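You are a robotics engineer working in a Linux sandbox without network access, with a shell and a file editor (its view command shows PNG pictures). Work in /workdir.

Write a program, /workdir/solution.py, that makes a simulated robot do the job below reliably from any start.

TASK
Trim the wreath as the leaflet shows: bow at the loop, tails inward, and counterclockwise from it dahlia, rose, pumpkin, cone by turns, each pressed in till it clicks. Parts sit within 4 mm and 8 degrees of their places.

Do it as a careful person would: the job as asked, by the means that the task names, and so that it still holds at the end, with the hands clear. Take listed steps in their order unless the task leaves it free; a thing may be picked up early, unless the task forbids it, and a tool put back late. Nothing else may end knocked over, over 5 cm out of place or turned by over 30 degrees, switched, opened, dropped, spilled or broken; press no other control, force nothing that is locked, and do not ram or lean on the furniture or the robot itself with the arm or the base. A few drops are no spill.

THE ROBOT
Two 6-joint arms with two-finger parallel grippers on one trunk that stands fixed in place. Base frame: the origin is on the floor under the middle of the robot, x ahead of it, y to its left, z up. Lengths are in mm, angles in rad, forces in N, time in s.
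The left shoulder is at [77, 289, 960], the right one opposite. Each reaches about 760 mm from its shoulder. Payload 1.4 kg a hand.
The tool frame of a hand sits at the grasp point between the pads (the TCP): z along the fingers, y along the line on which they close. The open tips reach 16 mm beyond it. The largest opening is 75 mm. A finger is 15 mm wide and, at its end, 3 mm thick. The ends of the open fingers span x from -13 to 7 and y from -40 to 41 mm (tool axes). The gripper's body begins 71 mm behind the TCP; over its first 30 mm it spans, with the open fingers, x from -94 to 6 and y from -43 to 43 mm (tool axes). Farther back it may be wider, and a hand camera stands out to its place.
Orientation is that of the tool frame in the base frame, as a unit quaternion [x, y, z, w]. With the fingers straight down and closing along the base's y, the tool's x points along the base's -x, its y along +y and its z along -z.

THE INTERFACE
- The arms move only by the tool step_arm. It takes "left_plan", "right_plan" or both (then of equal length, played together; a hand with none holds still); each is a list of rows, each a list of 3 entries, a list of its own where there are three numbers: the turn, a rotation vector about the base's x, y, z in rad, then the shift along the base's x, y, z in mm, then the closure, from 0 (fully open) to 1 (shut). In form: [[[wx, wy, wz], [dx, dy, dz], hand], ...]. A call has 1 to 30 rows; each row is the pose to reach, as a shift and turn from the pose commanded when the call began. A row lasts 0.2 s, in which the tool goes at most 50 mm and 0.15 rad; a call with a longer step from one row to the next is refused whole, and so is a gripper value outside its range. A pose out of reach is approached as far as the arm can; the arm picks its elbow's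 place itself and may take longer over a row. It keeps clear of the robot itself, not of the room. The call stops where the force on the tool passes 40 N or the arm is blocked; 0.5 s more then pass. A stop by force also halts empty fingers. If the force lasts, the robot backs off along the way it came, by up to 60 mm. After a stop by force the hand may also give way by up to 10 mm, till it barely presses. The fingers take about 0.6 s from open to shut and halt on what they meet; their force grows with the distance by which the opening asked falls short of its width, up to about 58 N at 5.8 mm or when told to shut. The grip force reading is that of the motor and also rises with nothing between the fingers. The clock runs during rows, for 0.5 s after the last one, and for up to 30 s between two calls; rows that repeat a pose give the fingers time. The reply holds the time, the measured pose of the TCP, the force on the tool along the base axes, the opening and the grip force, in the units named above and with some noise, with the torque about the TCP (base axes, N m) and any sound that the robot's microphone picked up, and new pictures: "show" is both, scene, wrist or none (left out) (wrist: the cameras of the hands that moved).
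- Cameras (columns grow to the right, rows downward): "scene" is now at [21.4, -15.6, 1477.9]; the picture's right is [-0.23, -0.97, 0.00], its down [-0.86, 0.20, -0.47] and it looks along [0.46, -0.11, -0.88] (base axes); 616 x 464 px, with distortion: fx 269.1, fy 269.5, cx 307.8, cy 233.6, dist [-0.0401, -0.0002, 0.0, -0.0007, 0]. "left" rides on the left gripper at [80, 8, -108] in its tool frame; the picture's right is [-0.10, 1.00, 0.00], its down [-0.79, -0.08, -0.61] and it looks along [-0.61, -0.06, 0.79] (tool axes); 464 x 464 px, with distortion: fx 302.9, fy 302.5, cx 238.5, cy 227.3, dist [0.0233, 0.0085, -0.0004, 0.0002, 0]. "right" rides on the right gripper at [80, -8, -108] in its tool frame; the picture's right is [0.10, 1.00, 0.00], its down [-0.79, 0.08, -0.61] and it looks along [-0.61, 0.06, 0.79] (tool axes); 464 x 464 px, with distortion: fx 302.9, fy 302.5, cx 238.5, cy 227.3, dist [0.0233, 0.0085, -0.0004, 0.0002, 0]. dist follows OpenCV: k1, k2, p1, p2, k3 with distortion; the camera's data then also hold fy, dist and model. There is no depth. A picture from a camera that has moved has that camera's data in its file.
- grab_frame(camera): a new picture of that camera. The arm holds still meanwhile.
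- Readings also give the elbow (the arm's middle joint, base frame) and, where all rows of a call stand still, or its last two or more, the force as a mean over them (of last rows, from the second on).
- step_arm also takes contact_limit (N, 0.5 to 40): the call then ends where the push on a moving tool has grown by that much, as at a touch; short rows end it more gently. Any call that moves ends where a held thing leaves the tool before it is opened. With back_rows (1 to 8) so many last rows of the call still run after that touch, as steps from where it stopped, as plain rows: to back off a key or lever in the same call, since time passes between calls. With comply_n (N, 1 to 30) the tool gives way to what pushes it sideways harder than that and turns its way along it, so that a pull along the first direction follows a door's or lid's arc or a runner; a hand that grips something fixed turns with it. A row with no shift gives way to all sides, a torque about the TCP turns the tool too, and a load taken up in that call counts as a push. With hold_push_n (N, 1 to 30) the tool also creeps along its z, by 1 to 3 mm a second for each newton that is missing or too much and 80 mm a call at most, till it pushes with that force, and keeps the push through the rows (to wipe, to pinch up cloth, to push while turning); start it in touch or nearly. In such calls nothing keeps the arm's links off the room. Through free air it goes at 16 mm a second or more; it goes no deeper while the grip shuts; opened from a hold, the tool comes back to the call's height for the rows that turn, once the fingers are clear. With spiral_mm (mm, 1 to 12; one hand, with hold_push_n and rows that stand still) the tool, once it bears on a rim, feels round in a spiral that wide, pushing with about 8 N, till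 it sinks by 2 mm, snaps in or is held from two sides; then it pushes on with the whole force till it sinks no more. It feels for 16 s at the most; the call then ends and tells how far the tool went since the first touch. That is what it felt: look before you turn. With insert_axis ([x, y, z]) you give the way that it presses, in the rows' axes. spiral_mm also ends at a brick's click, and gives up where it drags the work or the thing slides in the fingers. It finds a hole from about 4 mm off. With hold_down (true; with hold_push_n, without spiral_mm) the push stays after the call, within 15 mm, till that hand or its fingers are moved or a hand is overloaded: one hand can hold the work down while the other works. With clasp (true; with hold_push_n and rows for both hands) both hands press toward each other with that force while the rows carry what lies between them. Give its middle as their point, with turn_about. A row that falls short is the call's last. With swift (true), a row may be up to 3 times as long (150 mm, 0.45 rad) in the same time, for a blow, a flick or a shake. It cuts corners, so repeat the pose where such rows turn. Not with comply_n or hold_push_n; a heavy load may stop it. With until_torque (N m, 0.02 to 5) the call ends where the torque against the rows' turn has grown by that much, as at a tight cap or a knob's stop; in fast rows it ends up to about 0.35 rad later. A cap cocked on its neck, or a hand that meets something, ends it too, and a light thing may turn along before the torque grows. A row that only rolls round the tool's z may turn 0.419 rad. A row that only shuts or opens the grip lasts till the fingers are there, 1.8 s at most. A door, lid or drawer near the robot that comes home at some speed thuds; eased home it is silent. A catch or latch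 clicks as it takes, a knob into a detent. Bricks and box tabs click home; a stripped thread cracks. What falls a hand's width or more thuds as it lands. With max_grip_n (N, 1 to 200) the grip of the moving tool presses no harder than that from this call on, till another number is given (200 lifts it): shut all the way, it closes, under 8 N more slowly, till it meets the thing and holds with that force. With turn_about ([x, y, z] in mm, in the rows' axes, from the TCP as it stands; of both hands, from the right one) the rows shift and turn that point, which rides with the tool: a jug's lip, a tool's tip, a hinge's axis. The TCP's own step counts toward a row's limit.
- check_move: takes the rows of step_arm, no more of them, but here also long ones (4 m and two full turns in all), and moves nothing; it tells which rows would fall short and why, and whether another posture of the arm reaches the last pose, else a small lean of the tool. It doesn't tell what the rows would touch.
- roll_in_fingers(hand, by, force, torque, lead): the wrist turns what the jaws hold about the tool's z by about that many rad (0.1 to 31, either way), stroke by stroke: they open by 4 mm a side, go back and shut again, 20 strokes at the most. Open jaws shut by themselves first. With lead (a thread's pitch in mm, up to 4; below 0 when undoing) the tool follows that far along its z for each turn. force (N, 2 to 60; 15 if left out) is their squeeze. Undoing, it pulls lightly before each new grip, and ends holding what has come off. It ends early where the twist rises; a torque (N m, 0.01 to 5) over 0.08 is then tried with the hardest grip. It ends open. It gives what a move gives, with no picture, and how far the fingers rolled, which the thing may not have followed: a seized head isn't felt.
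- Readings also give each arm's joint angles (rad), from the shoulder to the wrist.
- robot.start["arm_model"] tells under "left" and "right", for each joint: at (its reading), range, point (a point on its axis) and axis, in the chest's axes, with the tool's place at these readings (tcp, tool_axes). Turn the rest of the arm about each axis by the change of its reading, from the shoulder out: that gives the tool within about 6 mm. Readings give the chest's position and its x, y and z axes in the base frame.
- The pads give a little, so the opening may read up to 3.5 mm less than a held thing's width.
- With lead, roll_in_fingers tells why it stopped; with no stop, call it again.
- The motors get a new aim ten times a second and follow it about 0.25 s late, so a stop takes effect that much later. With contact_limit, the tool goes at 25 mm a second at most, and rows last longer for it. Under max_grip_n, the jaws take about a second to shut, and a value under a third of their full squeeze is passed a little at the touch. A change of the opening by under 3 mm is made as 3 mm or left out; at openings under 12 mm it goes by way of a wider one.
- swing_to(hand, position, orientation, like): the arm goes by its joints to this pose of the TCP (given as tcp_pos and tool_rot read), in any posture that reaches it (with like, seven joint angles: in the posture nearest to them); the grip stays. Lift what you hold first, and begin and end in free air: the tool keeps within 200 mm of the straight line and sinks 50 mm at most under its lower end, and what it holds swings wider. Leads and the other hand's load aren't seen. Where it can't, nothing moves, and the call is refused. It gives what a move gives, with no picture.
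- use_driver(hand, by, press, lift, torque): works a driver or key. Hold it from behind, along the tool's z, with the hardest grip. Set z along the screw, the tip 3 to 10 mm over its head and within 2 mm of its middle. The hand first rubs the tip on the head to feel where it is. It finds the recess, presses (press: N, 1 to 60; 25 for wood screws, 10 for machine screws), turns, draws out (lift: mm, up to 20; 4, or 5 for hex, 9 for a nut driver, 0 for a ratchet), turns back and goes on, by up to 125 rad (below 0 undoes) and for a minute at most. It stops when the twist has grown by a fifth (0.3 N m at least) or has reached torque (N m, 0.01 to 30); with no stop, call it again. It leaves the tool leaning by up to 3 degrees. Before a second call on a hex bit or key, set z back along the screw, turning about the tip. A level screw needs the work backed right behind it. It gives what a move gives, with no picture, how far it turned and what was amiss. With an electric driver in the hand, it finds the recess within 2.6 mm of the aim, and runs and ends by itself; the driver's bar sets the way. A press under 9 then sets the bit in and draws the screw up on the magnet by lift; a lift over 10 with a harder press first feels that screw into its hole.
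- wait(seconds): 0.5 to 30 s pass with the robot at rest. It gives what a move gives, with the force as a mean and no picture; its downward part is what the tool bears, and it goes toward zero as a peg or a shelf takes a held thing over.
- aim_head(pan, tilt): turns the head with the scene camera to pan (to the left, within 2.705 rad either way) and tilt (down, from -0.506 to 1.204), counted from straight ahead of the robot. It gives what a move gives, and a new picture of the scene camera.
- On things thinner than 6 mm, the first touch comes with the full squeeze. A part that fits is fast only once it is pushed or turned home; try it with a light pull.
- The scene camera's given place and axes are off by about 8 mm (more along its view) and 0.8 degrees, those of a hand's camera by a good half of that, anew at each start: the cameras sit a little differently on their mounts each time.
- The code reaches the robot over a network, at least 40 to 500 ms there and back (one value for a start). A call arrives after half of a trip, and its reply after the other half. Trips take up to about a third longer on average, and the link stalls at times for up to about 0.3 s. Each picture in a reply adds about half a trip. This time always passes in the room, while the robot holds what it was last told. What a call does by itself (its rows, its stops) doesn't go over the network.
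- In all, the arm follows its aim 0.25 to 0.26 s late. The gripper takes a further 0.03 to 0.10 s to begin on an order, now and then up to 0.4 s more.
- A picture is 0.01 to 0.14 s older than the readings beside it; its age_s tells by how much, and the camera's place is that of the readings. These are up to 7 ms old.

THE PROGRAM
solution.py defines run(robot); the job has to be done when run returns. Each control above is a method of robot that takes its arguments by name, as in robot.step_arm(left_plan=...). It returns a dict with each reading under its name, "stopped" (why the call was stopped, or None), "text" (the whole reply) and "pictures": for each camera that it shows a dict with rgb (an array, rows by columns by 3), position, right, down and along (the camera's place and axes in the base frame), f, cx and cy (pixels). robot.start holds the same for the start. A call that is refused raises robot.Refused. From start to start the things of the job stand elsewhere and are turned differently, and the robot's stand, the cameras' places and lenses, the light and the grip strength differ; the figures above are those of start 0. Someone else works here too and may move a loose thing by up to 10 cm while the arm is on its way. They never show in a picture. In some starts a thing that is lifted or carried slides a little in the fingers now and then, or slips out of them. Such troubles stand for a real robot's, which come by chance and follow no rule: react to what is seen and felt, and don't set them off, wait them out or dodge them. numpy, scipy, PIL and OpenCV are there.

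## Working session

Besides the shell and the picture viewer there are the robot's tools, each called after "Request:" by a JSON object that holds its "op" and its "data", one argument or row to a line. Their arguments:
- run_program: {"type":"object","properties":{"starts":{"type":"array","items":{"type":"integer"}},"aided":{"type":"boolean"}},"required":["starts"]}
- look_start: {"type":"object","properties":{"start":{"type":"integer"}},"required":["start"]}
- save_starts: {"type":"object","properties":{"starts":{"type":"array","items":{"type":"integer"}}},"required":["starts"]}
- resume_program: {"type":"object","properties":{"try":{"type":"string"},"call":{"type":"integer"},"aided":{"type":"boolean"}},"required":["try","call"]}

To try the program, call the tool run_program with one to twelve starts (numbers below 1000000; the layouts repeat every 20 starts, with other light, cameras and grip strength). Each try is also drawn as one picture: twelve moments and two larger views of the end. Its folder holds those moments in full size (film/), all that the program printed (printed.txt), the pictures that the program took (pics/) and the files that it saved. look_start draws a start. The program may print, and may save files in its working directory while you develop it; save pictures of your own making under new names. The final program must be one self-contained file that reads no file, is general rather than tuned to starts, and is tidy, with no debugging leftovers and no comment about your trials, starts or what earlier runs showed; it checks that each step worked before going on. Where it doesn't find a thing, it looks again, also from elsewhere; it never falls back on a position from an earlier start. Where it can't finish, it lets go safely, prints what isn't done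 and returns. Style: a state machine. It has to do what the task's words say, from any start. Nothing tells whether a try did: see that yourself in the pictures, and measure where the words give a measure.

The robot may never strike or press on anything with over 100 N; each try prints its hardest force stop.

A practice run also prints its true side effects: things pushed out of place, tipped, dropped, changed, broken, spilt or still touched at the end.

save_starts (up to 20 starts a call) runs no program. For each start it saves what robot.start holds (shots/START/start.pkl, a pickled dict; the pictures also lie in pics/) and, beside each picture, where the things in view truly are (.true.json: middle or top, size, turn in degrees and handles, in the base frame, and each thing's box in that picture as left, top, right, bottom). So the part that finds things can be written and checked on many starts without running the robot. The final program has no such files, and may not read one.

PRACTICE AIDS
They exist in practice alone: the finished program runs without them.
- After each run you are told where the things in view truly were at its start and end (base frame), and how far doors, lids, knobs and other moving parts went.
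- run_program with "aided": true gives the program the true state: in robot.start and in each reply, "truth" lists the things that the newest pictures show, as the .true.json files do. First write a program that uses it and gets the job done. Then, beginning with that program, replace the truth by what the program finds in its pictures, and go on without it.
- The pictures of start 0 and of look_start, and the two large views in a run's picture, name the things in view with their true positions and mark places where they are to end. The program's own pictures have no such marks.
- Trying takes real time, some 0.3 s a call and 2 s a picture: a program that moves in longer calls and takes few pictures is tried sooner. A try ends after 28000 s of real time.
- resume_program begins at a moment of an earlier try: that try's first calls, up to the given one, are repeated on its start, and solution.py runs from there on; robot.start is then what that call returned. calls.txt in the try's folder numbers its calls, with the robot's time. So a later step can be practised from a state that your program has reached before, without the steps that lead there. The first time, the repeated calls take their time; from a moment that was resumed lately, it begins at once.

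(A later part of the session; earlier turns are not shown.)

```bash
cd /workdir && cat src/z_job.py
```

```text
# ---------------------------------------------------------------- the job, as a state machine

LEAST_LIKENESS = 200.0
MOST_ROUNDS = 18
MOST_SETBACKS = 60


class Job:
    """Each state is a method that returns the next state, or None at the end."""

    def __init__(self, robot):
        self.body = Body(robot)
        self.pilot = Pilot(self.body)
        self.room = self.calibration = self.planner = self.scene = self.places = None
        self.whites = {}
        self.part = self.hand = self.hole = self.handover = self.in_hand = None
        self.rounds = dict.fromkeys(KINDS, 0)
        self.duds, self.tried, self.missed, self.silent = [], [], [], []
        self.handlings = self.misses = self.setbacks = 0

    def run(self, state):
        while state is not None:
            checkpoint(self, state)  #dev
            try:
                state = state()
            except (Setback, ValueError, IndexError, cv2.error) as setback:
                print(f"Setback: {setback}.")
                note("SETBACK", setback, "" if isinstance(setback, Setback) else traceback.format_exc())  #dev
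                self.setbacks += 1
                state = self.recover if self.setbacks < MOST_SETBACKS + 4 else None
        self.report()

    def survey(self):
        """Finds the ring and what stands round it."""
        for hand in HANDS:
            self.park(hand)
        for pan, tilt in ((0.0, 1.0), (0.0, 0.85), (0.25, 1.1), (-0.25, 1.1)):
            self.scene = View("scene", self.body.call("aim_head", pan=pan, tilt=tilt)["pictures"]["scene"])
            self.room = self.pilot.room = find_room(self.scene)
            if self.room is not None:
                return self.calibrate
        return None

    def calibrate(self):
        """Learns from the holes how the arms and cameras truly stand."""
        room = self.room
        self.calibration = Calibration(self.body.models, room.boards)
        pixels = self.scene.project(self.calibration.holes())
        for hand in HANDS:
            views, counts = [], []
            for q in calibration_tour(self.pilot, hand):
                if self.pilot.travel(hand, q):
                    views.append(self.body.look(hand))
                    counts.append(len(self.calibration.add(views[-1])))
            note("holes", counts)  #dev
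            if np.count_nonzero(counts) < max(3, 0.6 * len(counts)):
                raise Setback("the ring's holes aren't where they seemed to be")
            self.calibration.add_fingertips(views)
            self.whites[hand] = table_colour([self.body.repose(view) for view in views], room.ring)
            self.park(hand)
        self.calibration.digest()
        self.scene.pose = trued_pose(self.scene, pixels, self.calibration.holes())
        self.whites["scene"] = table_colour([self.scene], room.ring)
        again = find_room(self.scene) or room
        room.block, room.leaflet, room.wall, room.front = again.block, again.leaflet, again.wall, again.front
        self.planner, self.places = Planner(self.pilot), [board.where for board in room.boards]
        return self.choose

    def choose(self):
        """Looks over the table and settles on the next part."""
        self.overlook()
        if not self.due():
            return None
        self.planner.loose = self.likely_parts(self.scene)
        return self.examine if self.settle_on(self.planner.loose) else self.search

    def search(self):
        """Looks for a missing part from close by, all over the table."""
        self.room.front = GRID_X[0]
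        for hand in HANDS:
            for q in search_tour(self.pilot, hand):
                if self.pilot.travel(hand, q) and self.settle_on(self.likely_parts(self.body.look(hand))):
                    self.park(OTHER[self.hand])
                    return self.examine
            self.park(hand)
        self.rounds[self.due()[0]] += MOST_ROUNDS // 3
        return self.choose

    def examine(self):
        """Finds how the part and its near neighbours lie, from close looks."""
        planner, sights = self.planner, []
        for count, q in enumerate(close_views(planner, self.hand, self.part.middle)):
            self.travel(self.hand, q)
            sights.append(self.sight(self.hand))
            if count:
                fit, score = self.seek_on_table(self.part, sights)
                directions = np.array([sight.camera.pos for sight in sights]) - fit.part.middle
                if score < 0 or fit.stem > 15 and angle_between(directions[:, None], directions).max() > rad(40):
                    break
        note("EXAMINE", self.part.kind.name, self.hand, fit.part.middle, "tilt", np.degrees(angle_between(fit.part.axis, UP)), "score", score, "head", fit.head, "stem", fit.stem, "true", truth_near(self.part.kind, fit.part.middle))  #dev
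        if score < LEAST_LIKENESS or (fit.stem < 6 and fit.head < 0.4) or planner.is_placed(fit.part):
            self.duds.append(self.part)
            raise Setback(f"no {self.part.kind.name} is where one seemed to be")
        self.part = fit.part
        self.hole = planner.hole_of(self.part)
        if self.hole is not None:
            return self.press_home
        for i, other in enumerate(planner.loose):
            if norm(other.middle - self.part.middle) < (85 if other.kind.round and self.part.kind.round else 120):
                fit, score = self.seek_on_table(other, sights)
                planner.loose[i] = fit.part if score > LEAST_LIKENESS else other
        return self.pick

    def pick(self):
        body, hand, part = self.body, self.hand, self.part
        grasp = self.planner.best_grasp(hand, part, self.missed)
        if grasp.cost > 1.5:
            grasp = min(grasp, self.planner.best_grasp(OTHER[hand], part, self.missed), key=lambda each: each.cost)
        hand = self.hand = grasp.hand
        note("GRASP", hand, "cost", grasp.cost, grasp.tool.pos, "z", grasp.tool.rot[:, 2] * 10, "open", grasp.opening, "axis in hand", grasp.held.axis * 10)  #dev
        if not np.isfinite(grasp.cost):
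            raise Setback(f"the {part.kind.name} is out of reach")
        self.missed.append(grasp.tool)
        self.park(OTHER[hand])
        body.grip(hand, grasp.opening)
        self.travel(hand, body.models[hand].joints(lifted(grasp.tool, grasp.opening)))
        sight = self.sight(hand)
        shown = likeness(part, sight)[0]
        note("  last look", shown)  #dev
        if shown < 0 and sum(same_place(part, other) for other in self.tried) < 2:
            raise Setback(f"the {part.kind.name} is no longer there")
        above = grasp.tool.shifted(45 * way_up(grasp.tool))
        if (body.straight(hand, above, pace=0.4) or body.settle(hand, above, 2.5, tries=1) > 12
                or body.straight(hand, grasp.tool, pace=0.3) or body.settle(hand, grasp.tool, 1.2, tries=5) > 6):
            raise Setback(f"the way to the {part.kind.name} is blocked")
        self.close_on(hand, grasp, part.on(body.tool(hand).inverse()))
        start = body.tool(hand)
        drawn = start.shifted(28 * UP)
        if body.straight(hand, drawn, pace=0.3) or body.settle(hand, drawn, 10, tries=1) > 16:
            body.straight(hand, start, pace=0.4)
            self.release(hand)
            raise Setback(f"the {part.kind.name} is stuck")
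        self.rise(hand)
        self.missed.pop()
        return self.inspect

    def inspect(self):
        """Measures with both hands' cameras how the part sits in the fingers."""
        body, hand, other = self.body, self.hand, OTHER[self.hand]
        middle = lift(self.room.ring.where[:2], PASS_Z)
        self.park(other)
        tool, held = Pose(middle, leaning(outward(hand, middle), rad(35))), self.pilot.loads[hand]
        self.travel(hand, body.models[hand].joints(lifted(tool, body.width(hand), held)))
        sights = [self.sight(hand, hand)]
        for attempt in range(3):
            q = side_view(self.pilot, hand, sights)
            if q is not None and self.pilot.travel(other, q):
                sights.append(self.sight(other, hand))
            fit, score = seek_part(held.kind, sights, held.middle, 12.0, expected=held)
            note("INSPECT", hand, "w", body.width(hand), "middle", fit.part.middle, "axis", fit.part.axis * 10, "tip moved", fit.part.pose.pos - held.pose.pos, "score", score, "head", fit.head, "stem", fit.stem, "doubt", np.degrees(fit.tilt_doubt), 0.0)  #dev
            held = self.pilot.loads[hand] = fit.part
            self.in_hand = InHand(held, sights[0])
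            if fit.tilt_doubt < rad(2.2) and fit.stem > 20 and (attempt or self.in_hand.stem > 8 and not self.misses):
                break
        self.check_load(hand)
        if score < 0:
            raise Setback(f"the {held.kind.name} doesn't show in the fingers")
        firm = body.width(hand) > 0.7 * held.kind.width
        cost = self.planner.best_seat(hand, held)[0] + 2.0 * self.misses if firm else np.inf
        note("  seat cost", cost)  #dev
        if cost > 1.5 and self.handlings < 5:
            self.handover = self.planner.best_pass(hand, held)
            if self.handover is not None and self.handover[1].cost + PASS_COST < cost:
                return self.hand_over
        return self.insert if cost < 6 else self.lay_down

    def hand_over(self):
        """Passes the part to the other hand, which takes it in a better grip."""
        body, giver, (tool, grasp) = self.body, self.hand, self.handover
        taker = grasp.hand
        note("PASS", giver, "cost", grasp.cost, "width", grasp.width, "axis in taker", grasp.held.axis * 10, "giver z", tool.rot[:, 2] * 10, "taker z", grasp.tool.rot[:, 2] * 10)  #dev
        self.handlings += 1
        self.park(taker)
        self.travel(giver, body.models[giver].joints(tool))
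        body.grip(taker, grasp.opening)
        self.travel(taker, body.models[taker].joints(backed(body.tool(giver) @ tool.inverse() @ grasp.tool, 55)))
        giving = body.tool(giver)
        goal = giving @ tool.inverse() @ grasp.tool
        body.settle(taker, backed(goal, 55), 1.5, tries=1)
        try:
            stopped = body.straight(taker, goal, pace=0.3) or body.settle(taker, goal, 1.1, tries=5) > 4
            note("  giver pushed", body.tool(giver).gap(giving)[0])  #dev
            if stopped or body.tool(giver).gap(giving)[0] > 5:
                raise Setback("the hands met")
            self.check_load(giver)
            self.close_on(taker, grasp, self.pilot.loads[giver].on(body.tool(taker).inverse() @ body.tool(giver)))
            body.grip(giver, body.width(giver) + 12)
            self.pilot.loads[giver], self.hand, self.misses = None, taker, 0
        finally:
            empty = OTHER[self.hand]
            body.straight(empty, backed(body.tool(empty), 55), pace=0.4)
        self.check_load(taker)
        return self.inspect

    def insert(self):
        """Sets the peg into a hole and presses it home, if the fingers leave room for that."""
        body, hand, ring = self.body, self.hand, self.room.ring
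        self.park(OTHER[hand])
        held = self.pilot.loads[hand]
        _, hole, rot = self.planner.best_seat(hand, held)
        rot = rot @ held.pose.rot.T
        note("SEAT", hole, "cost", _, "z", rot[:, 2] * 10)  #dev
        place = ring.holes()[hole]
        self.travel(hand, hole_view(self.planner, hand, Pose(place - rot @ held.pose.pos, rot), place))
        sight = self.sight(hand, hand)
        self.calibration.relocate(ring, ring.where, 2.5)
        seen = self.calibration.add(sight.view, 4.0, self.planner.filled)
        self.calibration.digest()
        slid = InHand(held, sight).slide(self.in_hand)
        note("  holes", seen, hole in seen, "moved", ring.holes()[hole] - place, "slid", slid, "stems", InHand(held, sight).stem, self.in_hand.stem)  #dev
        if not any(seen < len(HOLE_KINDS)):
            raise Setback("the ring's holes aren't where they were")
        if slid > 2.0 + self.handlings / 2:
            raise Setback(f"the {held.kind.name} has slid in the fingers")
        place = ring.holes()[hole]
        tool = Pose(place - rot @ held.pose.pos, rot)
        self.travel(hand, body.models[hand].joints(lifted(tool, body.width(hand), held)))
        if body.straight(hand, tool.shifted(12 * UP), pace=0.5):
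            raise Setback("the way to the hole is blocked")
        room = self.planner.finger_room(tool.shifted(-PEG_LENGTH * UP), body.width(hand))
        insertion, clicks = Insertion(body, hand, held, rot, place, PEG_LENGTH + min(room, 0)), body.clicks
        if not any(insertion.peck() for attempt in range(10)):
            insertion.withdraw()
            self.misses += 1
            raise Setback(f"the {held.kind.name} didn't find its hole")
        if room > 1.5 and norm(held.middle) < 25 and body.clicks == clicks:
            insertion.press([22.0, 28.0], [0.15, 0.27], -PEG_LENGTH)
        clicked = body.clicks > clicks
        note("DONE" if clicked else "SET", hole, "pecks", len(insertion.touches) + 1, "room", room, "tip", insertion.offset())  #dev
        if clicked:
            self.planner.filled.add(hole)
        self.release(hand)
        self.part = seated(ring, hole)
        return self.choose if clicked else self.examine

    def press_home(self):
        """Presses with the fingertips on a part that stands in its hole."""
        body, kind = self.body, self.part.kind
        crown, opening = self.part.pose.place(kind.corners[:, 2].max() * UP), 14.0 * kind.round
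        hand, tool = self.planner.best_press(crown, opening)
        note("TAMP", hand, crown, "z", tool.rot[:, 2] * 10)  #dev
        self.park(OTHER[hand])
        body.grip(hand, opening)
        self.travel(hand, body.models[hand].joints(lifted(tool.shifted(15 * UP), opening)))
        touch = Touch(body, hand, FINGER_END, tool.rot, crown)
        for height in (12.0, 7.0, 7.0):
            touch.go(touch.joints([0.0, 0.0], height))
        touch.push(1.5, sink=8.0)
        clicked = touch.press([22.0, 29.0], [0.0, 0.07, 0.14], 12.0)
        note("DONE" if clicked else "SILENT", self.hole)  #dev
        self.rise(hand)
        self.silent = [hole for hole in self.silent if hole != self.hole] if clicked else self.silent + [self.hole]
        if clicked or self.silent.count(self.hole) > 2:
            self.planner.filled.add(self.hole)
            return self.choose
        self.hand = hand
        body.grip(hand, FULL_OPENING)
        return self.examine

    def lay_down(self):
        """Lets go of the part on the table inside the ring."""
        body, hand = self.body, self.hand
        held = self.pilot.loads[hand]
        places = lift(self.room.ring.where[:2] + square_grid(32.0, 32.0).reshape(-1, 2), TABLE_Z)
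        crowding = tightness(parts_distance(self.planner.loose, places + 20 * UP) - 35) + norm(places - places[4]) / 50
        swing, lean = grid_of(rad(np.arange(-180, 180, 20)), rad(np.arange(-30, 51, 10)))
        rot = leaning(swing, lean)
        lowest = (held.pose.place(held.kind.corners) @ rot[:, 2].T).min(0)
        tools = Pose(places[crowding.argmin()] - apply(rot, held.middle) * [1, 1, 0] + np.outer(2 - lowest, UP), rot)
        tool = tools[(self.planner.pose_costs(hand, tools, body.width(hand) + 10) - rot[:, 2] @ held.axis).argmin()]
        self.park(OTHER[hand])
        self.travel(hand, body.models[hand].joints(lifted(tool, body.width(hand), held)))
        body.straight(hand, tool, pace=0.4)
        self.release(hand)
        return self.choose

    def recover(self):
        """Brings the hands into the free air and goes on with what they still hold."""
        self.body.call("wait", seconds=0.5)
        for hand in HANDS:
            if self.body.width(hand) < 3:
                self.pilot.loads[hand] = None
            self.rise(hand)
        if self.planner is None:
            return self.survey if self.setbacks < 4 else None
        if self.pilot.loads[self.hand or "left"] is None:
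            return self.choose
        self.handlings += 1
        if self.handlings > 6 or self.setbacks >= MOST_SETBACKS:
            return self.lay_down
        self.overlook()
        return self.inspect

    def report(self):
        filled = self.planner.filled if self.planner else set()
        for hole, kind in enumerate(HOLE_KINDS):
            if hole not in filled or hole in self.silent:
                print(f"Not done: the {kind.name} at hole {hole}", "didn't click." if hole in filled else "isn't in.")
        print(f"{len(filled - set(self.silent))} of {len(HOLE_KINDS)} parts have clicked home.")

    # Steps that the states share.

    def due(self):
        """The kinds that are still to be done, in the leaflet's order."""
        return [kind for kind in KINDS
                if self.planner.free_holes(kind) and self.rounds[kind] < MOST_ROUNDS and self.setbacks < MOST_SETBACKS]

    def overlook(self):
        """Takes a new picture of the table, clear of the arms, and follows any board that has been moved."""
        for hand in HANDS:
            self.park(hand)
        view = View("scene", self.body.call("grab_frame", camera="scene")["pictures"]["scene"])
        view.pose = self.scene.pose
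        for board, place in zip(self.room.boards, self.places):
            where = traced(board, place, self.scene, view)
            if norm((where - board.where) * [1, 1, 130]) > 7:
                note("BOARD MOVED", where - board.where)  #dev
                self.calibration.relocate(board, where, 4.0)
        self.scene, self.places = view, [board.where for board in self.room.boards]

    def likely_parts(self, view):
        """The loose parts that a picture shows, as many of each kind as are missing."""
        planner = self.planner
        spots = spot_parts(view, self.whites[view.camera], self.room, planner.sockets(), planner.placed())
        for spot in spots:
            spot.score -= 0.3 * sum(same_place(spot.part, dud) for dud in self.duds)
        spots = sorted((spot for spot in spots if spot.score > 0.3), key=lambda spot: -spot.score)
        note("spots", [(s.part.middle[:2].round().tolist(), round(float(s.score), 2)) for s in spots if s.part.kind is self.due()[0]][:6])  #dev
        return [part for kind in KINDS for part in
                [spot.part for spot in spots if spot.part.kind is kind][:len(planner.free_holes(kind))]]

    def settle_on(self, parts):
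        """Chooses the part of the due kind that has given least trouble; tells whether there is one."""
        candidates = [part for part in parts if [part.kind] == self.due()[:1]]
        if candidates:
            self.part = min(candidates, key=lambda part: sum(same_place(part, other) for other in self.tried))
            self.planner.loose = [part for part in self.planner.loose if not same_place(part, self.part)]
            self.tried.append(self.part)
            self.hand = min(HANDS, key=lambda hand: norm(self.part.middle - arm_base(hand)))
            self.rounds[self.part.kind] += 1
            self.handlings = self.misses = 0
        return bool(candidates)

    def sight(self, hand, holder=None):
        """A look with a hand's camera at the table, or at what a hand holds."""
        view = self.body.look(hand)
        hands = [(self.body.tool(each), self.body.width(each)) for each in (HANDS if holder else [hand])]
        if holder is None:
            return Sight(view, self.whites[hand], hands)
        return Sight(view, self.whites[hand], hands, self.body.tool(holder), 0.3 if holder == hand else 1.2)

    def seek_on_table(self, part, sights):
        seat = seated(self.room.ring, 0)
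        expected = seat if part.kind is BOW and norm(part.middle - seat.middle) < 45 else None
        centre = lift(part.middle[:2], TABLE_Z + 34)
        return seek_part(part.kind, sights, centre, [24.0, 24.0, 21.0], self.planner.sockets(), expected)

    def check_load(self, hand):
        if self.pilot.loads[hand] is not None and self.body.width(hand) < 3:
            raise Setback(f"the {self.pilot.loads[hand].kind.name} has slipped out of the fingers")

    def travel(self, hand, q):
        arrived = self.pilot.travel(hand, q)
        self.check_load(hand)
        if not arrived:
            raise Setback(f"the {hand} hand didn't get through")

    def park(self, hand):
        if not self.pilot.rest(hand):
            raise Setback(f"the {hand} hand didn't get to its rest")
        if self.pilot.loads[hand] is None:
            self.body.grip(hand, FULL_OPENING)

    def rise(self, hand):
        """Lifts a hand into the free air, slanting away from the robot where its body is in the way."""
        for ahead in (0.0, 25.0, 50.0):
            tool = self.body.tool(hand)
            goal = lifted(tool, self.body.width(hand), self.pilot.loads[hand])
            if tool.gap(goal)[0] < 4 or self.body.straight(hand, goal.shifted([ahead, 0, 0]), pace=0.4) != FELL_SHORT:
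                break
        self.check_load(hand)

    def close_on(self, hand, grasp, held):
        width = self.body.grip(hand, 0.0)
        if not 0.35 * grasp.width < width < grasp.width + 18:
            self.body.grip(hand, grasp.opening)
            raise Setback(f"the fingers missed the {held.kind.name}")
        self.pilot.loads[hand] = Part(held.kind, held.pose.shifted([0.0, grasp.held.middle[1] - held.middle[1], 0.0]))

    def release(self, hand):
        self.body.grip(hand, self.body.width(hand) + 9)
        self.pilot.loads[hand] = None
        self.rise(hand)
        self.body.grip(hand, FULL_OPENING)


def run(robot):
    job = Job(robot)
    job.run(job.survey)
```

```bash
cd /workdir && cat src/j_sight.py src/k_eyes.py
```

```text
# ---------------------------------------------------------------- seeing parts

def soft(value, width):
    return np.clip(0.5 + value / width, 0, 1)


def crinkle(light, plain, sigma):
    """How much the brightness varies on a small scale, among the plain pixels alone."""
    def mean(image, width):
        return blur(image * plain, width) / (blur(plain, width) + 1e-3)
    return mean(np.abs(mean(light, sigma / 3) - mean(light, sigma)), sigma)


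def colour_maps(image):
    """How surely each pixel has each of the parts' colours; one half where the dark hands may hide it."""
    red, green, blue = np.moveaxis(blur(image, 0.7), 2, 0)
    total = red + green + blue + 0.06
    hue = (green - blue) / np.maximum(red - blue, 0.02)
    strength = (red - blue) / (red + 0.02)
    chroma = (np.maximum.reduce([red, green, blue]) - np.minimum.reduce([red, green, blue])) / total
    warm = np.minimum(soft(hue - 0.16, 0.1), soft(0.6 - hue, 0.1))
    grey = np.minimum(soft(0.07 - chroma, 0.04), soft(green - 0.3, 0.1))
    petals = crinkle(np.log(image.mean(2) + 0.02), cv2.erode(np.float32(grey > 0.5), disc(1)), 3.0)
    maps = {"green": soft((green - np.maximum(red, blue)) / total - 0.025, 0.04),
            "red": soft((red - green - 3 * np.maximum(green - blue, 0)) / total - 0.07, 0.08),
            "orange": np.minimum.reduce([warm, soft(strength - 0.54, 0.12), soft(red - 0.4, 0.1)]),
            "brown": np.minimum.reduce([warm, soft(strength - 0.2, 0.12), soft(0.44 - red, 0.16)]),
            "pale": grey * (0.2 + 0.8 * soft(petals - 0.024, 0.02))}
    for name in ("brown", "pale"):
        maps[name] = cv2.morphologyEx(maps[name], cv2.MORPH_CLOSE, disc(2))
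    hidden = 0.5 * np.minimum(soft(0.06 - chroma, 0.03), soft(0.36 - green, 0.12))
    return {name: np.maximum(sure, hidden).astype(np.float32) for name, sure in maps.items()}


def hand_mask(view, tool, opening):
    """Where a hand at this pose covers the picture."""
    finger = np.array([(x, opening / 2 + y, z) for z, low, high, thick in FINGER_SECTIONS
                       for x in (low, high) for y in (0, thick)])
    palm = np.array(list(itertools.product([-94.0, 8.0], [-43.0, 43.0], [-88.0, -60.0])))
    mask = np.zeros(view.rgb.shape[:2], np.uint8)
    for corners in (finger, finger * [1, -1, 1], palm):
        cv2.fillConvexPoly(mask, cv2.convexHull(view.project(tool.place(corners)).astype(np.int32)), 1)
    return cv2.dilate(mask, disc(3)) > 0


class Sight:
    """A view's colours, with the camera's pose in the frame in which a part is sought and how far off that may be."""

    def __init__(self, view, white, hands=(), frame=None, doubt=0.5):
        self.view, self.doubt = view, doubt
        self.camera = view.pose if frame is None else frame.inverse() @ view.pose
        self.image = view.rgb.astype(np.float32) / np.float32(white)
        self.maps = colour_maps(self.image)
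        for tool, opening in hands:
            covered = hand_mask(view, tool, opening)
            self.maps["brown"][covered] = self.maps["pale"][covered] = 0.5

    def project(self, points):
        return self.view.pixels((points - self.camera.pos) @ self.camera.rot)

    def leeway(self, point):
        """The covariance of where a thing at this point seems to be; its size tells little of its distance."""
        line = point - self.camera.pos
        return self.doubt ** 2 * np.eye(3) + 0.04 ** 2 * np.outer(line, line)

    def scale(self, point):
        """Pixels for a millimetre at this point."""
        return self.view.focal[0] / max(norm(point - self.camera.pos), 30.0)


def outline(part, sight):
    """Points on the visible edges of a part's pieces, with their normals in the picture and their pieces."""
    pieces, scale = part.kind.pieces, sight.scale(part.middle)
    corners = [part.pose.place(piece.corners) for piece in pieces]
    corners = [c[cv2.convexHull(sight.project(c).astype(np.float32), returnPoints=False)[:, 0]] for c in corners]
    hulls = [sight.project(c) for c in corners]
    sides = [unit(np.roll(hull, -1, 0) - hull) @ [[0, -1], [1, 0]] for hull in hulls]
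    found = []
    for i, piece in enumerate(pieces):
        loop = np.vstack([corners[i], corners[i][:1]])
        run = np.r_[0, np.cumsum(norm(np.diff(sight.project(loop), axis=0)))]
        marks = np.arange(0, run[-1], scale * (0.8 + piece.rough))
        points = np.stack([np.interp(marks, run, column) for column in loop.T], 1)
        normals = sides[i][np.searchsorted(run, marks, "right") - 1]
        beside = sight.project(points) + 1.2 * scale * normals
        sightline = points[:, None] + unit(sight.camera.pos - points)[:, None] * np.arange(3.0, 60, 3)[:, None]
        shown = part.distance(sightline).min(1) > -1.3
        for j, other in enumerate(pieces):
            if j != i and other.colour == piece.colour:
                shown &= ((beside[:, None] - hulls[j]) * sides[j]).sum(-1).max(1) > 0
        found.append((points[shown], normals[shown], np.full(shown.sum(), i)))
    return [np.concatenate(column) for column in zip(*found)]


def find_edges(part, sight, reach):
    """For a part's outline: how far out each true edge lies (in mm) and how clear it is."""
    points, normals, index = outline(part, sight)
    offsets, clear = np.zeros(len(points)), np.zeros(len(points))
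    for i, piece in enumerate(part.kind.pieces):
        mine = index == i
        if not mine.any():
            continue
        start, outwards = sight.project(points[mine])[:, None], normals[mine][:, None] * sight.scale(part.middle)
        side = int(4 * (2.6 + piece.rough / 2))
        count = int(4 * (reach + 0.5 + 1.5 * piece.rough)) + side
        steps = np.arange(-count, count + 1) / 4
        profiles = sample(sight.maps[piece.colour], start + outwards * steps[:, None], 0.5)
        kernel = np.sin(np.pi * np.arange(-side, side + 1) / side)
        change = sliding_window_view(profiles, len(kernel), 1) @ (-2 * kernel / np.abs(kernel).sum())
        best = (change - 0.15 * np.abs(steps[side:-side] / steps[-side])).argmax(1)
        found = steps[side + best]
        clear[mine] = soft(change[np.arange(len(best)), best] - 0.58, 0.16) * (best > 0) * (best < change.shape[1] - 1)
        if piece.rough < 1:
            colours = sample(sight.image, start + outwards * (found[:, None] + np.linspace(-2.4, 2.4, 17))[..., None])
            inner, outer = colours[:, :3].mean(1, keepdims=True), colours[:, -3:].mean(1, keepdims=True)
            contrast = ((inner - outer) ** 2).sum(-1)
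            shares = np.clip(((colours[:, 3:-3] - outer) * (inner - outer)).sum(-1) / (contrast + 1e-6), 0, 1)
            found = found + (contrast[:, 0] > 0.02) * 0.3 * (shares - 0.5).sum(1)
        offsets[mine] = found
    return points, normals, index, offsets, clear


def likeness(part, sight, floor=-np.inf):
    """The area of a part's picture that has the due colours, less the area that hasn't: of its head and its stem."""
    labels = np.zeros(sight.image.shape[:2], np.uint8)
    pieces = part.kind.pieces
    for piece in pieces if part.pose.local(sight.camera.pos)[2] > 23 else pieces[::-1]:
        corners = np.maximum(part.pose.place(piece.corners), [-np.inf, -np.inf, floor])
        hull = cv2.convexHull(np.int32(8 * sight.project(corners)))
        cv2.fillConvexPoly(labels, hull, 2 if piece.colour == "green" else 1, shift=3)
    return np.array([(2 * sight.maps[colour][labels == label] - 1).sum() for label, colour
                     in ((1, part.kind.colour), (2, "green"))]) / sight.scale(part.middle) ** 2


@dataclass
class Fit:
    """A part fitted to pictures: the covariance of its turn and shift, and how much of its head and stem was seen."""
    part: Part
    cover: np.ndarray
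    head: float
    stem: float

    @property
    def tilt_doubt(self):
        across = self.part.pose.rot[:, :2 if self.part.kind.round else 3]
        return np.sqrt(np.linalg.eigvalsh(across.T @ self.cover[:3, :3] @ across)[-1])


def spread(angle, shift):
    return np.diag(np.r_[np.broadcast_to(angle, 3), np.broadcast_to(shift, 3)] ** 2)


def fit_part(guess, cover, sights, reaches=(5.0, 4.0, 3.0, 2.0, 1.5, 1.0, 1.0)):
    """Moves a part from a guess, which may be off by this covariance, till its edges lie on those in the pictures."""
    prior = np.linalg.inv(block_diag(cover, *(sight.leeway(guess.middle) for sight in sights)))
    roughs = np.array([piece.rough for piece in guess.kind.pieces])
    state, part = np.zeros(len(prior)), guess
    for reach in reaches:
        normal, pull, seen = prior.copy(), -prior @ state, []
        for n, sight in enumerate(sights):
            own = slice(6 + 3 * n, 9 + 3 * n)
            moved = part.nudged(np.r_[np.zeros(3), state[own]])
            points, normals, index, offsets, clear = find_edges(moved, sight, reach)
            shifts = sight.project(points[:, None] + np.eye(3)) - sight.project(points)[:, None]
            outwards = (shifts * normals[:, None]).sum(-1) / sight.scale(part.middle)
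            slopes = np.zeros((len(points), len(state)))
            slopes[:, :3] = np.cross(points - moved.middle, outwards)
            slopes[:, 3:6] = slopes[:, own] = outwards
            noise = np.hypot(roughs[index], 0.5 / sight.scale(part.middle))
            agree = clear / (1 + (offsets / (1.5 * noise + 0.5 * (reach - 1))) ** 2)
            weight = agree / (2 * noise + 0.5 * (reach - 1)) ** 2
            normal += slopes.T @ (slopes * weight[:, None])
            pull += slopes.T @ (offsets * weight)
            seen.append((agree, index))
        step = np.linalg.solve(normal, pull)
        state, part = state + step, part.nudged(step[:6])
    agree, index = (np.concatenate(column) for column in zip(*seen))
    head = index >= len(roughs) - len(guess.kind.head)
    return Fit(part, np.linalg.inv(normal)[:6, :6], agree[head].sum() / max(head.sum(), 1), agree[index < 2].sum())


class InHand:
    """Where a hand's own camera sees the tip and the middle of a held part, in millimetres across its view."""

    def __init__(self, held, sight):
        fit = fit_part(held, spread(0.06, 4.0), [sight])
        self.stem = fit.stem
        self.places = sight.project([fit.part.pose.pos, fit.part.middle]) / sight.scale(held.middle)

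    def slide(self, earlier):
        """How far the part has moved; its tip counts only where the stem shows about as well as it did."""
        tip, middle = norm(self.places - earlier.places)
        return max(tip if self.stem > 0.6 * earlier.stem > 4 else 0.0, middle - 0.5)


def postures(kind):
    """Axes in which a part may lie."""
    if kind.round:
        share, yaw = np.linspace(1, -1, 260), 2.4 * np.arange(260)
        return axis_turn(2, yaw) @ axis_turn(1, np.arccos(share))
    yaw, pitch, roll = grid_of(rad(np.arange(0, 360, 12)), rad([-26, -8, 8, 30]), rad([-32, -12, 0, 12, 32, 180]))
    return axis_turn(2, yaw) @ axis_turn(1, pitch) @ axis_turn(0, roll)


def probes(kind):
    """Points about a part's middle that are to show its colour (positive weight), not to show it, or to be green."""
    points = np.random.default_rng(1).uniform(kind.corners.min(0) - 12, kind.corners.max(0) + 12, (4000, 3))
    depth = kind.distance(points)
    inside = points[(depth < (-2 if kind.round else 0.5)) & (points[:, 2] > 24)][:36]
    outside = points[(depth > 5) & (depth < 9) & (points[:, 2] > 20)][:24]
    stem = np.outer([2.0, 7.0, 12.0, 17.0, 20.0], UP)
    return [(0, 1.0, inside), (0, -0.6, outside), (1, 0.5 if kind.round else 0.1, stem)]


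def seek_part(kind, sights, centre, reach, sockets=None, expected=None):
    """The best fit of a part whose middle is within a reach of the centre, however it lies, and its likeness.

    With sockets, the holes that it may stand in, it is sought on the table and is upright in case of doubt.
    An expected part, too, wins in case of doubt.
    """
    cell, rim = 3.0, 21
    count = np.ceil(np.broadcast_to(reach, 3) / cell).astype(int)
    cells = centre + cell * np.stack(np.meshgrid(*[np.arange(-n - rim, n + rim + 1) for n in count], indexing="ij"), -1)
    votes = np.ones((2,) + cells.shape[:3], np.float32)
    for sight in sights:
        head, green = (blur(sight.maps[name], 1.2 * sight.scale(centre)) for name in (kind.colour, "green"))
        both = np.dstack([head, np.maximum(np.minimum(1.4 * green, 1), 0.4 * head)])
        votes = np.minimum(votes, np.moveaxis(sample(both, sight.project(cells), 0.5), -1, 0))
    rots, cells = postures(kind), cells[rim:-rim, rim:-rim, rim:-rim]
    scores = np.zeros((len(rots), *cells.shape[:3]), np.float32)
    for layer, weight, points in probes(kind):
        shifts = rim + np.round((points - kind.waist * UP) @ np.swapaxes(rots, 1, 2) / cell).astype(int).clip(-rim, rim)
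        windows = sliding_window_view(votes[layer] * np.float32(weight / len(points)), cells.shape[:3])
        for shift in np.swapaxes(shifts, 0, 1):
            scores += windows[tuple(shift.T)]
    if sockets is not None:
        above = cells[0, 0, :, 2] + ((kind.corners - kind.waist * UP) @ rots[:, 2].T).min(0)[:, None] - TABLE_Z
        scores -= (0.03 * np.maximum(-3 - above, 0) + 0.004 * np.maximum(above - 7, 0))[:, None, None]
    flat = scores.reshape(len(rots), -1)
    best, places, found = flat.max(1), cells.reshape(-1, 3)[flat.argmax(1)], []

    def worth(part, floor=-np.inf):
        return np.mean([likeness(part, sight, floor) for sight in sights], 0) @ [1.0, 2.0]

    def consider(guess, cover, floor=-np.inf, favour=1.0):
        fit = fit_part(guess, cover, sights)
        if favour == 1 and sockets is not None and kind.round and angle_between(fit.part.axis, UP) < rad(35):
            return
        score = worth(fit.part, floor)
        found.append((score + (favour - 1) * abs(score) + 4 * fit.stem, fit))

    if expected is not None:
        consider(expected, spread(0.15, 4.0), favour=1.05)
    if sockets is not None and kind.round:
        nearest = sockets[norm(sockets - places[0]).argmin()]
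        if norm((nearest - places[0])[:2]) < 10:
            standing = Part(kind, Pose(nearest - RACK_DEPTH * UP, rots[0]))
            consider(standing, spread(0.004, [1.5, 1.5, 0.5]), floor=BOARD_Z, favour=1.2)
        else:
            standing = Part(kind, Pose(lift(places[0, :2], TABLE_Z), rots[0]))
            consider(standing, spread(0.004, [6.0, 6.0, 0.7]), favour=1.15)
    guesses = []
    for attempt in range(4 if kind.round else 40):
        i = best.argmax()
        guesses.append(Part(kind, Pose(places[i] - kind.waist * rots[i, :, 2], rots[i])))
        alike = angle_between(rots[..., 2], rots[i, :, 2]) < 0.4
        best[alike & (kind.round | (angle_between(rots[..., 0], rots[i, :, 0]) < 0.4))] = -np.inf
    for guess in guesses[:2] + sorted(guesses[2:], key=worth)[-4:]:
        consider(guess, spread(0.25, 6.0))
    score, fit = max(found, key=lambda pair: pair[0])
    return fit, score
# ---------------------------------------------------------------- looking round

def table_colour(views, ring):
    """The colour that the table inside the ring has in these pictures of one camera."""
    points = lift(ring.where[:2] + np.array(list(itertools.product(range(-40, 41, 20), repeat=2))), TABLE_Z)
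    colours = []
    for view in views:
        pixels = view.project(points)
        shown = view.inside(pixels, 3) & ((view.camera == "scene") | in_open_view(view.pose.local(points)))
        colours.append(sample(view.rgb, pixels)[shown])
    return np.median(np.vstack(colours), 0)


def trued_pose(view, pixels, points):
    """The pose near the given one from which the head's camera shows these points at these pixels."""
    doubt = np.r_[rad([0.8] * 3), [8.0] * 3]

    def seen(step):
        return view.pixels(view.pose.nudged(step * doubt).local(points)).ravel()
    slopes = np.stack([seen(step) - seen(0 * step) for step in np.eye(6)], 1)
    step = np.linalg.solve(slopes.T @ slopes + np.eye(6), slopes.T @ (pixels.ravel() - seen(np.zeros(6))))
    return view.pose.nudged(step * doubt)


def spread_out(q, count, first):
    """Indices of joint angles that lie far apart, from the first on and in an order that keeps the way short."""
    weighted = q * [1.5, 1.5, 1.5, 1.0, 1.2, 0.6]
    chosen = [first]
    while len(chosen) < min(count, len(q)):
        chosen.append(norm(weighted[:, None] - weighted[chosen]).min(1).argmax())
    tour = [chosen.pop(0)]
    while chosen:
        tour.append(chosen.pop(np.abs(q[chosen] - q[tour[-1]]).max(1).argmin()))
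    return tour


def calibration_tour(pilot, hand):
    """Joint angles from which a hand's camera sees the ring from all sides, and the rack on its side."""
    ring = pilot.room.ring
    q, cameras = pilot.viewpoints(hand, ring.pose().pos, [230.0, 290.0, 350.0], margin=35)
    seen = in_open_view(cameras.local(ring.holes())).sum(1)
    steep = unit(cameras.pos - ring.pose().pos)[:, 2]
    good = (seen >= 8) & (steep > 0.4)
    tour = list(q[good][spread_out(q[good], 7, (seen + 8 * steep)[good].argmax())]) if good.any() else []
    for rack in pilot.room.racks:
        if (rack.where[1] - ring.where[1]) * HANDS[hand] > 0:
            for end in rack.pose().place([[-90.0, 0, 0], [90.0, 0, 0]]):
                q, cameras = pilot.viewpoints(hand, end, [230.0, 290.0], margin=25)
                seen = sum(worth * in_open_view(cameras.local(board.holes())).sum(1)
                           for board, worth in ((rack, 1.3), (ring, 0.3)))
                tour += [q[(seen + 8 * unit(cameras.pos - end)[:, 2]).argmax()]] if len(q) else []
    return tour


def search_tour(pilot, hand):
    """Joint angles for steep looks over a hand's half of the table."""
    room, tour = pilot.room, []
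    edge = room.left if HANDS[hand] > 0 else room.wall
    for share, ahead in ((0.8, -170), (0.8, 0), (0.8, 170), (0.4, 200), (0.4, 0), (0.4, -170),
                         (0, -170), (0, 0), (0, 170)):
        target = lift(room.ring.where[:2] + [ahead, share * (edge - room.ring.where[1])], TABLE_Z)
        q, cameras = pilot.viewpoints(hand, target, [270.0, 330.0])
        tour += [q[(unit(cameras.pos - target)[:, 2] - 0.1 * norm(q - REST)).argmax()]] if len(q) else []
    return tour


def hidden_cost(planner, cameras, point):
    """How nearly the boards and other parts stand between these cameras and a point."""
    lines = point + unit(cameras - point)[:, None] * np.arange(32.0, 130.0, 8.0)[:, None]
    gaps = np.minimum(table_distance(planner.room, lines), parts_distance(planner.placed() + planner.loose, lines))
    return np.clip(1 - gaps.min(1) / 16, 0, 2)


def close_views(planner, hand, point):
    """Joint angles for four slanted looks at a point of the table; the first two lie far apart."""
    q, cameras = planner.pilot.viewpoints(hand, point, [165.0, 215.0, 275.0])
    if not len(q):
        raise Setback("a part lies beyond the cameras' reach")
    directions = unit(cameras.pos - point)
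    costs = ((np.arcsin(directions[:, 2]) - rad(35)) / rad(30)) ** 2 + 2 * hidden_cost(planner, cameras.pos, point)
    costs += 0.15 * norm(q - REST) + stretch(q) + (norm(cameras.pos - point) / 250) ** 4
    order = np.argsort(costs)
    best = order[np.unique(np.round(directions[order] * 8), axis=0, return_index=True)[1]]
    apart = np.minimum(angle_between(directions[best, None], directions[best]), rad(75)) / rad(22)
    pairs = costs[best, None] + costs[best] - apart
    chosen = list(np.unravel_index(pairs.argmin(), pairs.shape))
    for _ in range(2):
        chosen.append((costs[best] - apart[chosen].min(0)).argmin())
    return q[best[chosen]]


def side_view(pilot, hand, sights):
    """Joint angles from which the other hand's camera sees the stem of a held part from a new side, or None."""
    tool = pilot.body.tool(hand)
    part = pilot.loads[hand].on(tool)
    stem = part.pose.place(np.outer([0.0, 10.0, 20.0], UP))
    q, cameras = pilot.viewpoints(OTHER[hand], stem[2], [150.0, 185.0, 225.0], margin=15)
    if not len(q):
        return None
    directions = unit(cameras.pos - stem[1])
    taken = unit(tool.place([sight.camera.pos for sight in sights]) - stem[1])
    costs = 2 * ((directions @ np.vstack([taken, part.axis]).T) ** 2).sum(1) + 0.1 * norm(q - REST) + stretch(q)
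    costs += 0.5 * (norm(cameras.pos - stem[2]) > 200)
    best = np.argsort(costs)[:300]
    lines = stem[:, None] + directions[best, None, None] * np.arange(6.0, 100.0, 6.0)[:, None]
    lines = lines.reshape(len(best), -1, 3)
    centres, radii = hand_spheres(pilot.body.width(hand))
    gaps = sphere_gaps(lines, np.zeros(lines.shape[1]), tool.place(centres), radii)
    return q[best[(costs[best] + np.clip(1 - gaps / 6, 0, 2)).argmin()]]


def hole_view(planner, hand, tool, hole):
    """Joint angles near a tool's pose over a hole, from which its camera sees the hole past what it holds."""
    pilot, model = planner.pilot, planner.body.models[hand]
    back, rise, nod = grid_of(np.arange(-40.0, 81.0, 20.0), np.arange(0.0, 41.0, 20.0), rad(np.arange(-40, 41, 10)))
    rot = tool.rot @ axis_turn(1, nod)
    ahead = unit(np.cross(tool.rot[:, 1], UP))
    tools = lifted(Pose(tool.pos - np.outer(back, ahead), rot), planner.body.width(hand), pilot.loads[hand])
    tools = tools.shifted(np.outer(rise, UP))
    q, cameras = model.joints(tools), tools @ model.mount()
    local = cameras.local(hole[None])[:, 0]
    lines = hole + unit(cameras.pos - hole)[:, None] * np.arange(20.0, 140.0, 6.0)[:, None]
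    gaps = np.minimum(sphere_gaps(lines, np.zeros(lines.shape[1]), *pilot.spheres(hand, q)),
                      parts_distance(planner.placed(), lines).min(1))
    costs = norm(q - model.joints(tool)) + 2 * (1 - unit(cameras.pos - hole)[:, 2]) + 3 * np.clip(1 - gaps / 14, 0, 1)
    costs += 20 * np.maximum(np.abs(local[:, :2]).max(1) / np.maximum(local[:, 2], 1) - 0.55, 0)
    return q[np.where((joint_room(q) > 0) & (pilot.air(hand, q) > 2), costs, np.inf).argmin()]
```

```bash
cd /workdir && grep -v "   #" runs/026_start29/dev.txt | cut -c1-220 | head -90
```

```text
== survey #0 t 0 cpu 1 mb 184 13:35:52
== calibrate #3 t 8.30 cpu 3 mb 205 13:36:04
holes [11, 5, 10, 6, 10, 10, 7, 4, 5]
holes [12, 5, 9, 9, 9, 12, 6, 5, 3]
== choose #86 t 143.70 cpu 10 mb 217 13:38:52
spots [([328.0, -344.0], 0.9), ([630.0, -352.0], 0.85), ([573.0, 288.0], 0.83), ([465.0, -348.0], 0.83)]
== examine #87 t 143.70 cpu 13 mb 217 13:39:03
EXAMINE dahlia right [ 339.6 -357.6  770.2] tilt 0.03 score 846.43 head 0.52 stem 63.66 true ([321.0, -350.0, 762.0], 0, 82.0)
== pick #96 t 165.10 cpu 15 mb 217 13:39:23
GRASP right cost 0.24 [ 337.  -359.8  777.4] z [ 3.2  2.7 -9.1] open 66.00 axis in hand [-4.2  0.  -9.1]
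  last look 621.51
== inspect #110 t 187.60 cpu 15 mb 217 13:39:49
INSPECT right w 46.50 middle [-0.7  1.5  7.1] axis [-4.4 -0.1 -9. ] tip moved [ 0.4  1.9 -1.2] score 786.61 head 0.34 stem 85.37 doubt 1.29 0.00
  seat cost 0.32
== insert #119 t 200.20 cpu 16 mb 217 13:40:15
SEAT 13 cost 0.32 z [ 0.4  4.4 -9. ]
  holes [16 14 13 12 11  3  4  7] True moved [-0.6  0.5  0. ] slid 0.04 stems 34.70 37.25
PECK [-2.   0.2  3.4] [ 0.5  1.1 -0.4] surface 0.00 [ 0.5 -1.3  6. ]
  partly [-0.1 -1.6 -5.9] [1.4 0.2 0.4]
PECK [ 0.3 -0.6  2.1] [-0.2 -1.9 -9.7] surface -0.36 [ 2.1  0.8 -1. ]
  lowered [ -0.2  -1.1 -11.6] of 14.00
PRESS 22.00 slant 0.15 lag 48.93 [  0.   -0.9 -13.1] [-0.5 -0.1 -0.6]
PRESS 28.00 slant 0.15 lag 62.16 [ -0.4  -0.2 -13.1] [-1.1  0.1  0.1]
SET 13 pecks 2 room 4.80 tip [  0.5  -0.5 -13.5]
== examine #147 t 245.70 cpu 17 mb 217 13:41:32
EXAMINE dahlia right [ 408.8 -129.4  775.5] tilt 0.00 score 534.67 head 0.49 stem 27.38 true ([390.0, -123.0, 766.0], 0, 128.0)
== press_home #157 t 263.10 cpu 18 mb 217 13:41:55
TAMP right [ 408.8 -129.4  787.5] z [  0.   0. -10.]
PRESS 22.00 slant 0.00 lag 57.33 [ 0.6 -1.4 -0.8] [-1.3  0.7  2.6]
PRESS 29.00 slant 0.00 lag 74.71 [ 0.8 -1.5 -0.5] [0.9 0.8 3.8]
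SILENT 13
== examine #170 t 290.90 cpu 18 mb 217 13:42:37
EXAMINE dahlia right [ 408.7 -130.   775.5] tilt 0.00 score 537.79 head 0.50 stem 25.29 true ([390.0, -123.0, 766.0], 0, 128.0)
== press_home #180 t 306.70 cpu 19 mb 217 13:42:54
TAMP right [ 408.7 -130.   787.5] z [  0.   0. -10.]
PRESS 22.00 slant 0.00 lag 57.33 [ 0.6 -0.6 -0.9] [1.  0.5 3.7]
PRESS 29.00 slant 0.00 lag 75.57 [ 0.6 -1.  -0.8] [0.6 1.6 3.4]
SILENT 13
== examine #194 t 335.30 cpu 19 mb 217 13:43:32
EXAMINE dahlia right [ 408.6 -129.7  775.5] tilt 0.00 score 529.21 head 0.52 stem 27.29 true ([390.0, -123.0, 766.0], 0, 128.0)
== press_home #204 t 351.30 cpu 20 mb 217 13:43:50
TAMP right [ 408.6 -129.7  787.5] z [  0.   0. -10.]
PRESS 22.00 slant 0.00 lag 57.89 [ 0.8 -1.8 -0.7] [-0.1  0.9  2.3]
PRESS 29.00 slant 0.00 lag 75.26 [ 0.9 -2.4 -0.6] [-0.1  0.7  1.8]
SILENT 13
== choose #216 t 377.50 cpu 20 mb 217 13:44:27
spots [([630.0, -352.0], 0.85), ([573.0, 288.0], 0.81), ([465.0, -348.0], 0.81)]
== examine #221 t 385.80 cpu 22 mb 217 13:44:38
EXAMINE dahlia right [ 635.  -354.   770.5] tilt 0.00 score -214.79 head 0.24 stem 4.66 true ([616.0, -346.0, 768.0], 0, -90.0)
SETBACK no dahlia is where one seemed to be 
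== recover #230 t 400.80 cpu 23 mb 217 13:44:53
== choose #231 t 402.40 cpu 23 mb 217 13:44:54
spots [([465.0, -348.0], 0.82), ([573.0, 288.0], 0.82), ([630.0, -352.0], 0.56)]
== examine #234 t 407.00 cpu 25 mb 217 13:45:04
EXAMINE dahlia right [ 478.3 -345.5  770.2] tilt 0.00 score -94.47 head 0.29 stem 16.04 true ([456.0, -346.0, 768.0], 0, -90.0)
SETBACK no dahlia is where one seemed to be 
== recover #243 t 424.10 cpu 26 mb 217 13:45:23
== choose #244 t 425.80 cpu 26 mb 217 13:45:25
spots [([573.0, 288.0], 0.82), ([630.0, -352.0], 0.56), ([465.0, -348.0], 0.52)]
== examine #247 t 430.20 cpu 29 mb 217 13:45:35
EXAMINE dahlia left [553.5 279.2 775.8] tilt 0.00 score 471.66 head 0.46 stem 33.85 true ([536.0, 284.0, 768.0], 0, -90.0)
== pick #256 t 445.50 cpu 30 mb 217 13:45:57
GRASP left cost 0.28 [550.2 279.8 783. ] z [ 4.2 -0.7 -9.1] open 66.00 axis in hand [-4.2 -0.  -9.1]
  last look 516.66
== inspect #275 t 468.10 cpu 31 mb 217 13:46:22
INSPECT left w 46.70 middle [-1.8  1.   8.3] axis [-4.6 -0.2 -8.9] tip moved [0.3 1.4 0.2] score 768.64 head 0.45 stem 80.24 doubt 1.37 0.00
  seat cost 0.28
== insert #284 t 479.90 cpu 32 mb 217 13:46:43
SEAT 5 cost 0.28 z [ 4.3 -1.6 -8.9]
  holes [5 4 3] True moved [0.9 0.1 0. ] slid 0.10 stems 34.27 33.82
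PECK [0.9 1.  2.4] [ 0.3  1.8 -1. ] surface 0.00 [-2.8  0.1  4.8]
  partly [-1.8 -1.  -5.9] [ 0.9 -0.5  1.2]
PECK [-1.3 -0.1  0. ] [ -2.   -1.2 -11.1] surface -1.00 [ 1.4 -0.1 -0.3]
  lowered [ -0.8  -1.5 -11.8] of 14.00
PRESS 22.00 slant 0.15 lag 101.09 [ -0.8  -2.5 -12.3] [ 0.6 -0.2 -0.8]
PRESS 28.00 slant 0.15 lag 127.68 [ -0.8  -2.9 -12.8] [ 1.9 -0.8 -0.3]
SET 5 pecks 2 room 5.22 tip [ -0.6  -2.8 -12.3]
== examine #312 t 525.60 cpu 32 mb 217 13:48:05
EXAMINE dahlia left [557.  107.6 775.8] tilt 0.00 score 498.78 head 0.52 stem 15.76 true ([540.0, 112.0, 766.0], 0, -98.0)
== press_home #322 t 541.40 cpu 33 mb 217 13:48:29
TAMP left [557.  107.6 787.8] z [ 3.3 -0.9 -9.4]
PRESS 22.00 slant 0.00 lag 104.64 [-1.4  0.7 -0.3] [-0.8  0.8  1.6]
PRESS 29.00 slant 0.00 lag 136.21 [-0.3  1.2 -0.1] [-0.8  0.1  3.9]
SILENT 5
== examine #334 t 567.00 cpu 33 mb 217 13:49:10
EXAMINE dahlia left [556.9 107.9 775.6] tilt 0.00 score 528.10 head 0.49 stem 15.52 true ([540.0, 112.0, 766.0], 0, -100.0)
== press_home #343 t 580.20 cpu 34 mb 217 13:49:27
TAMP left [556.9 107.9 787.6] z [ 3.3 -0.9 -9.4]
PRESS 22.00 slant 0.00 lag 105.19 [-0.2 -0.3 -0.2] [-1.7  0.4  1.7]
PRESS 29.00 slant 0.00 lag 137.77 [-1.1 -0.5  2. ] [ 1.3 -1.  -0.7]
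```

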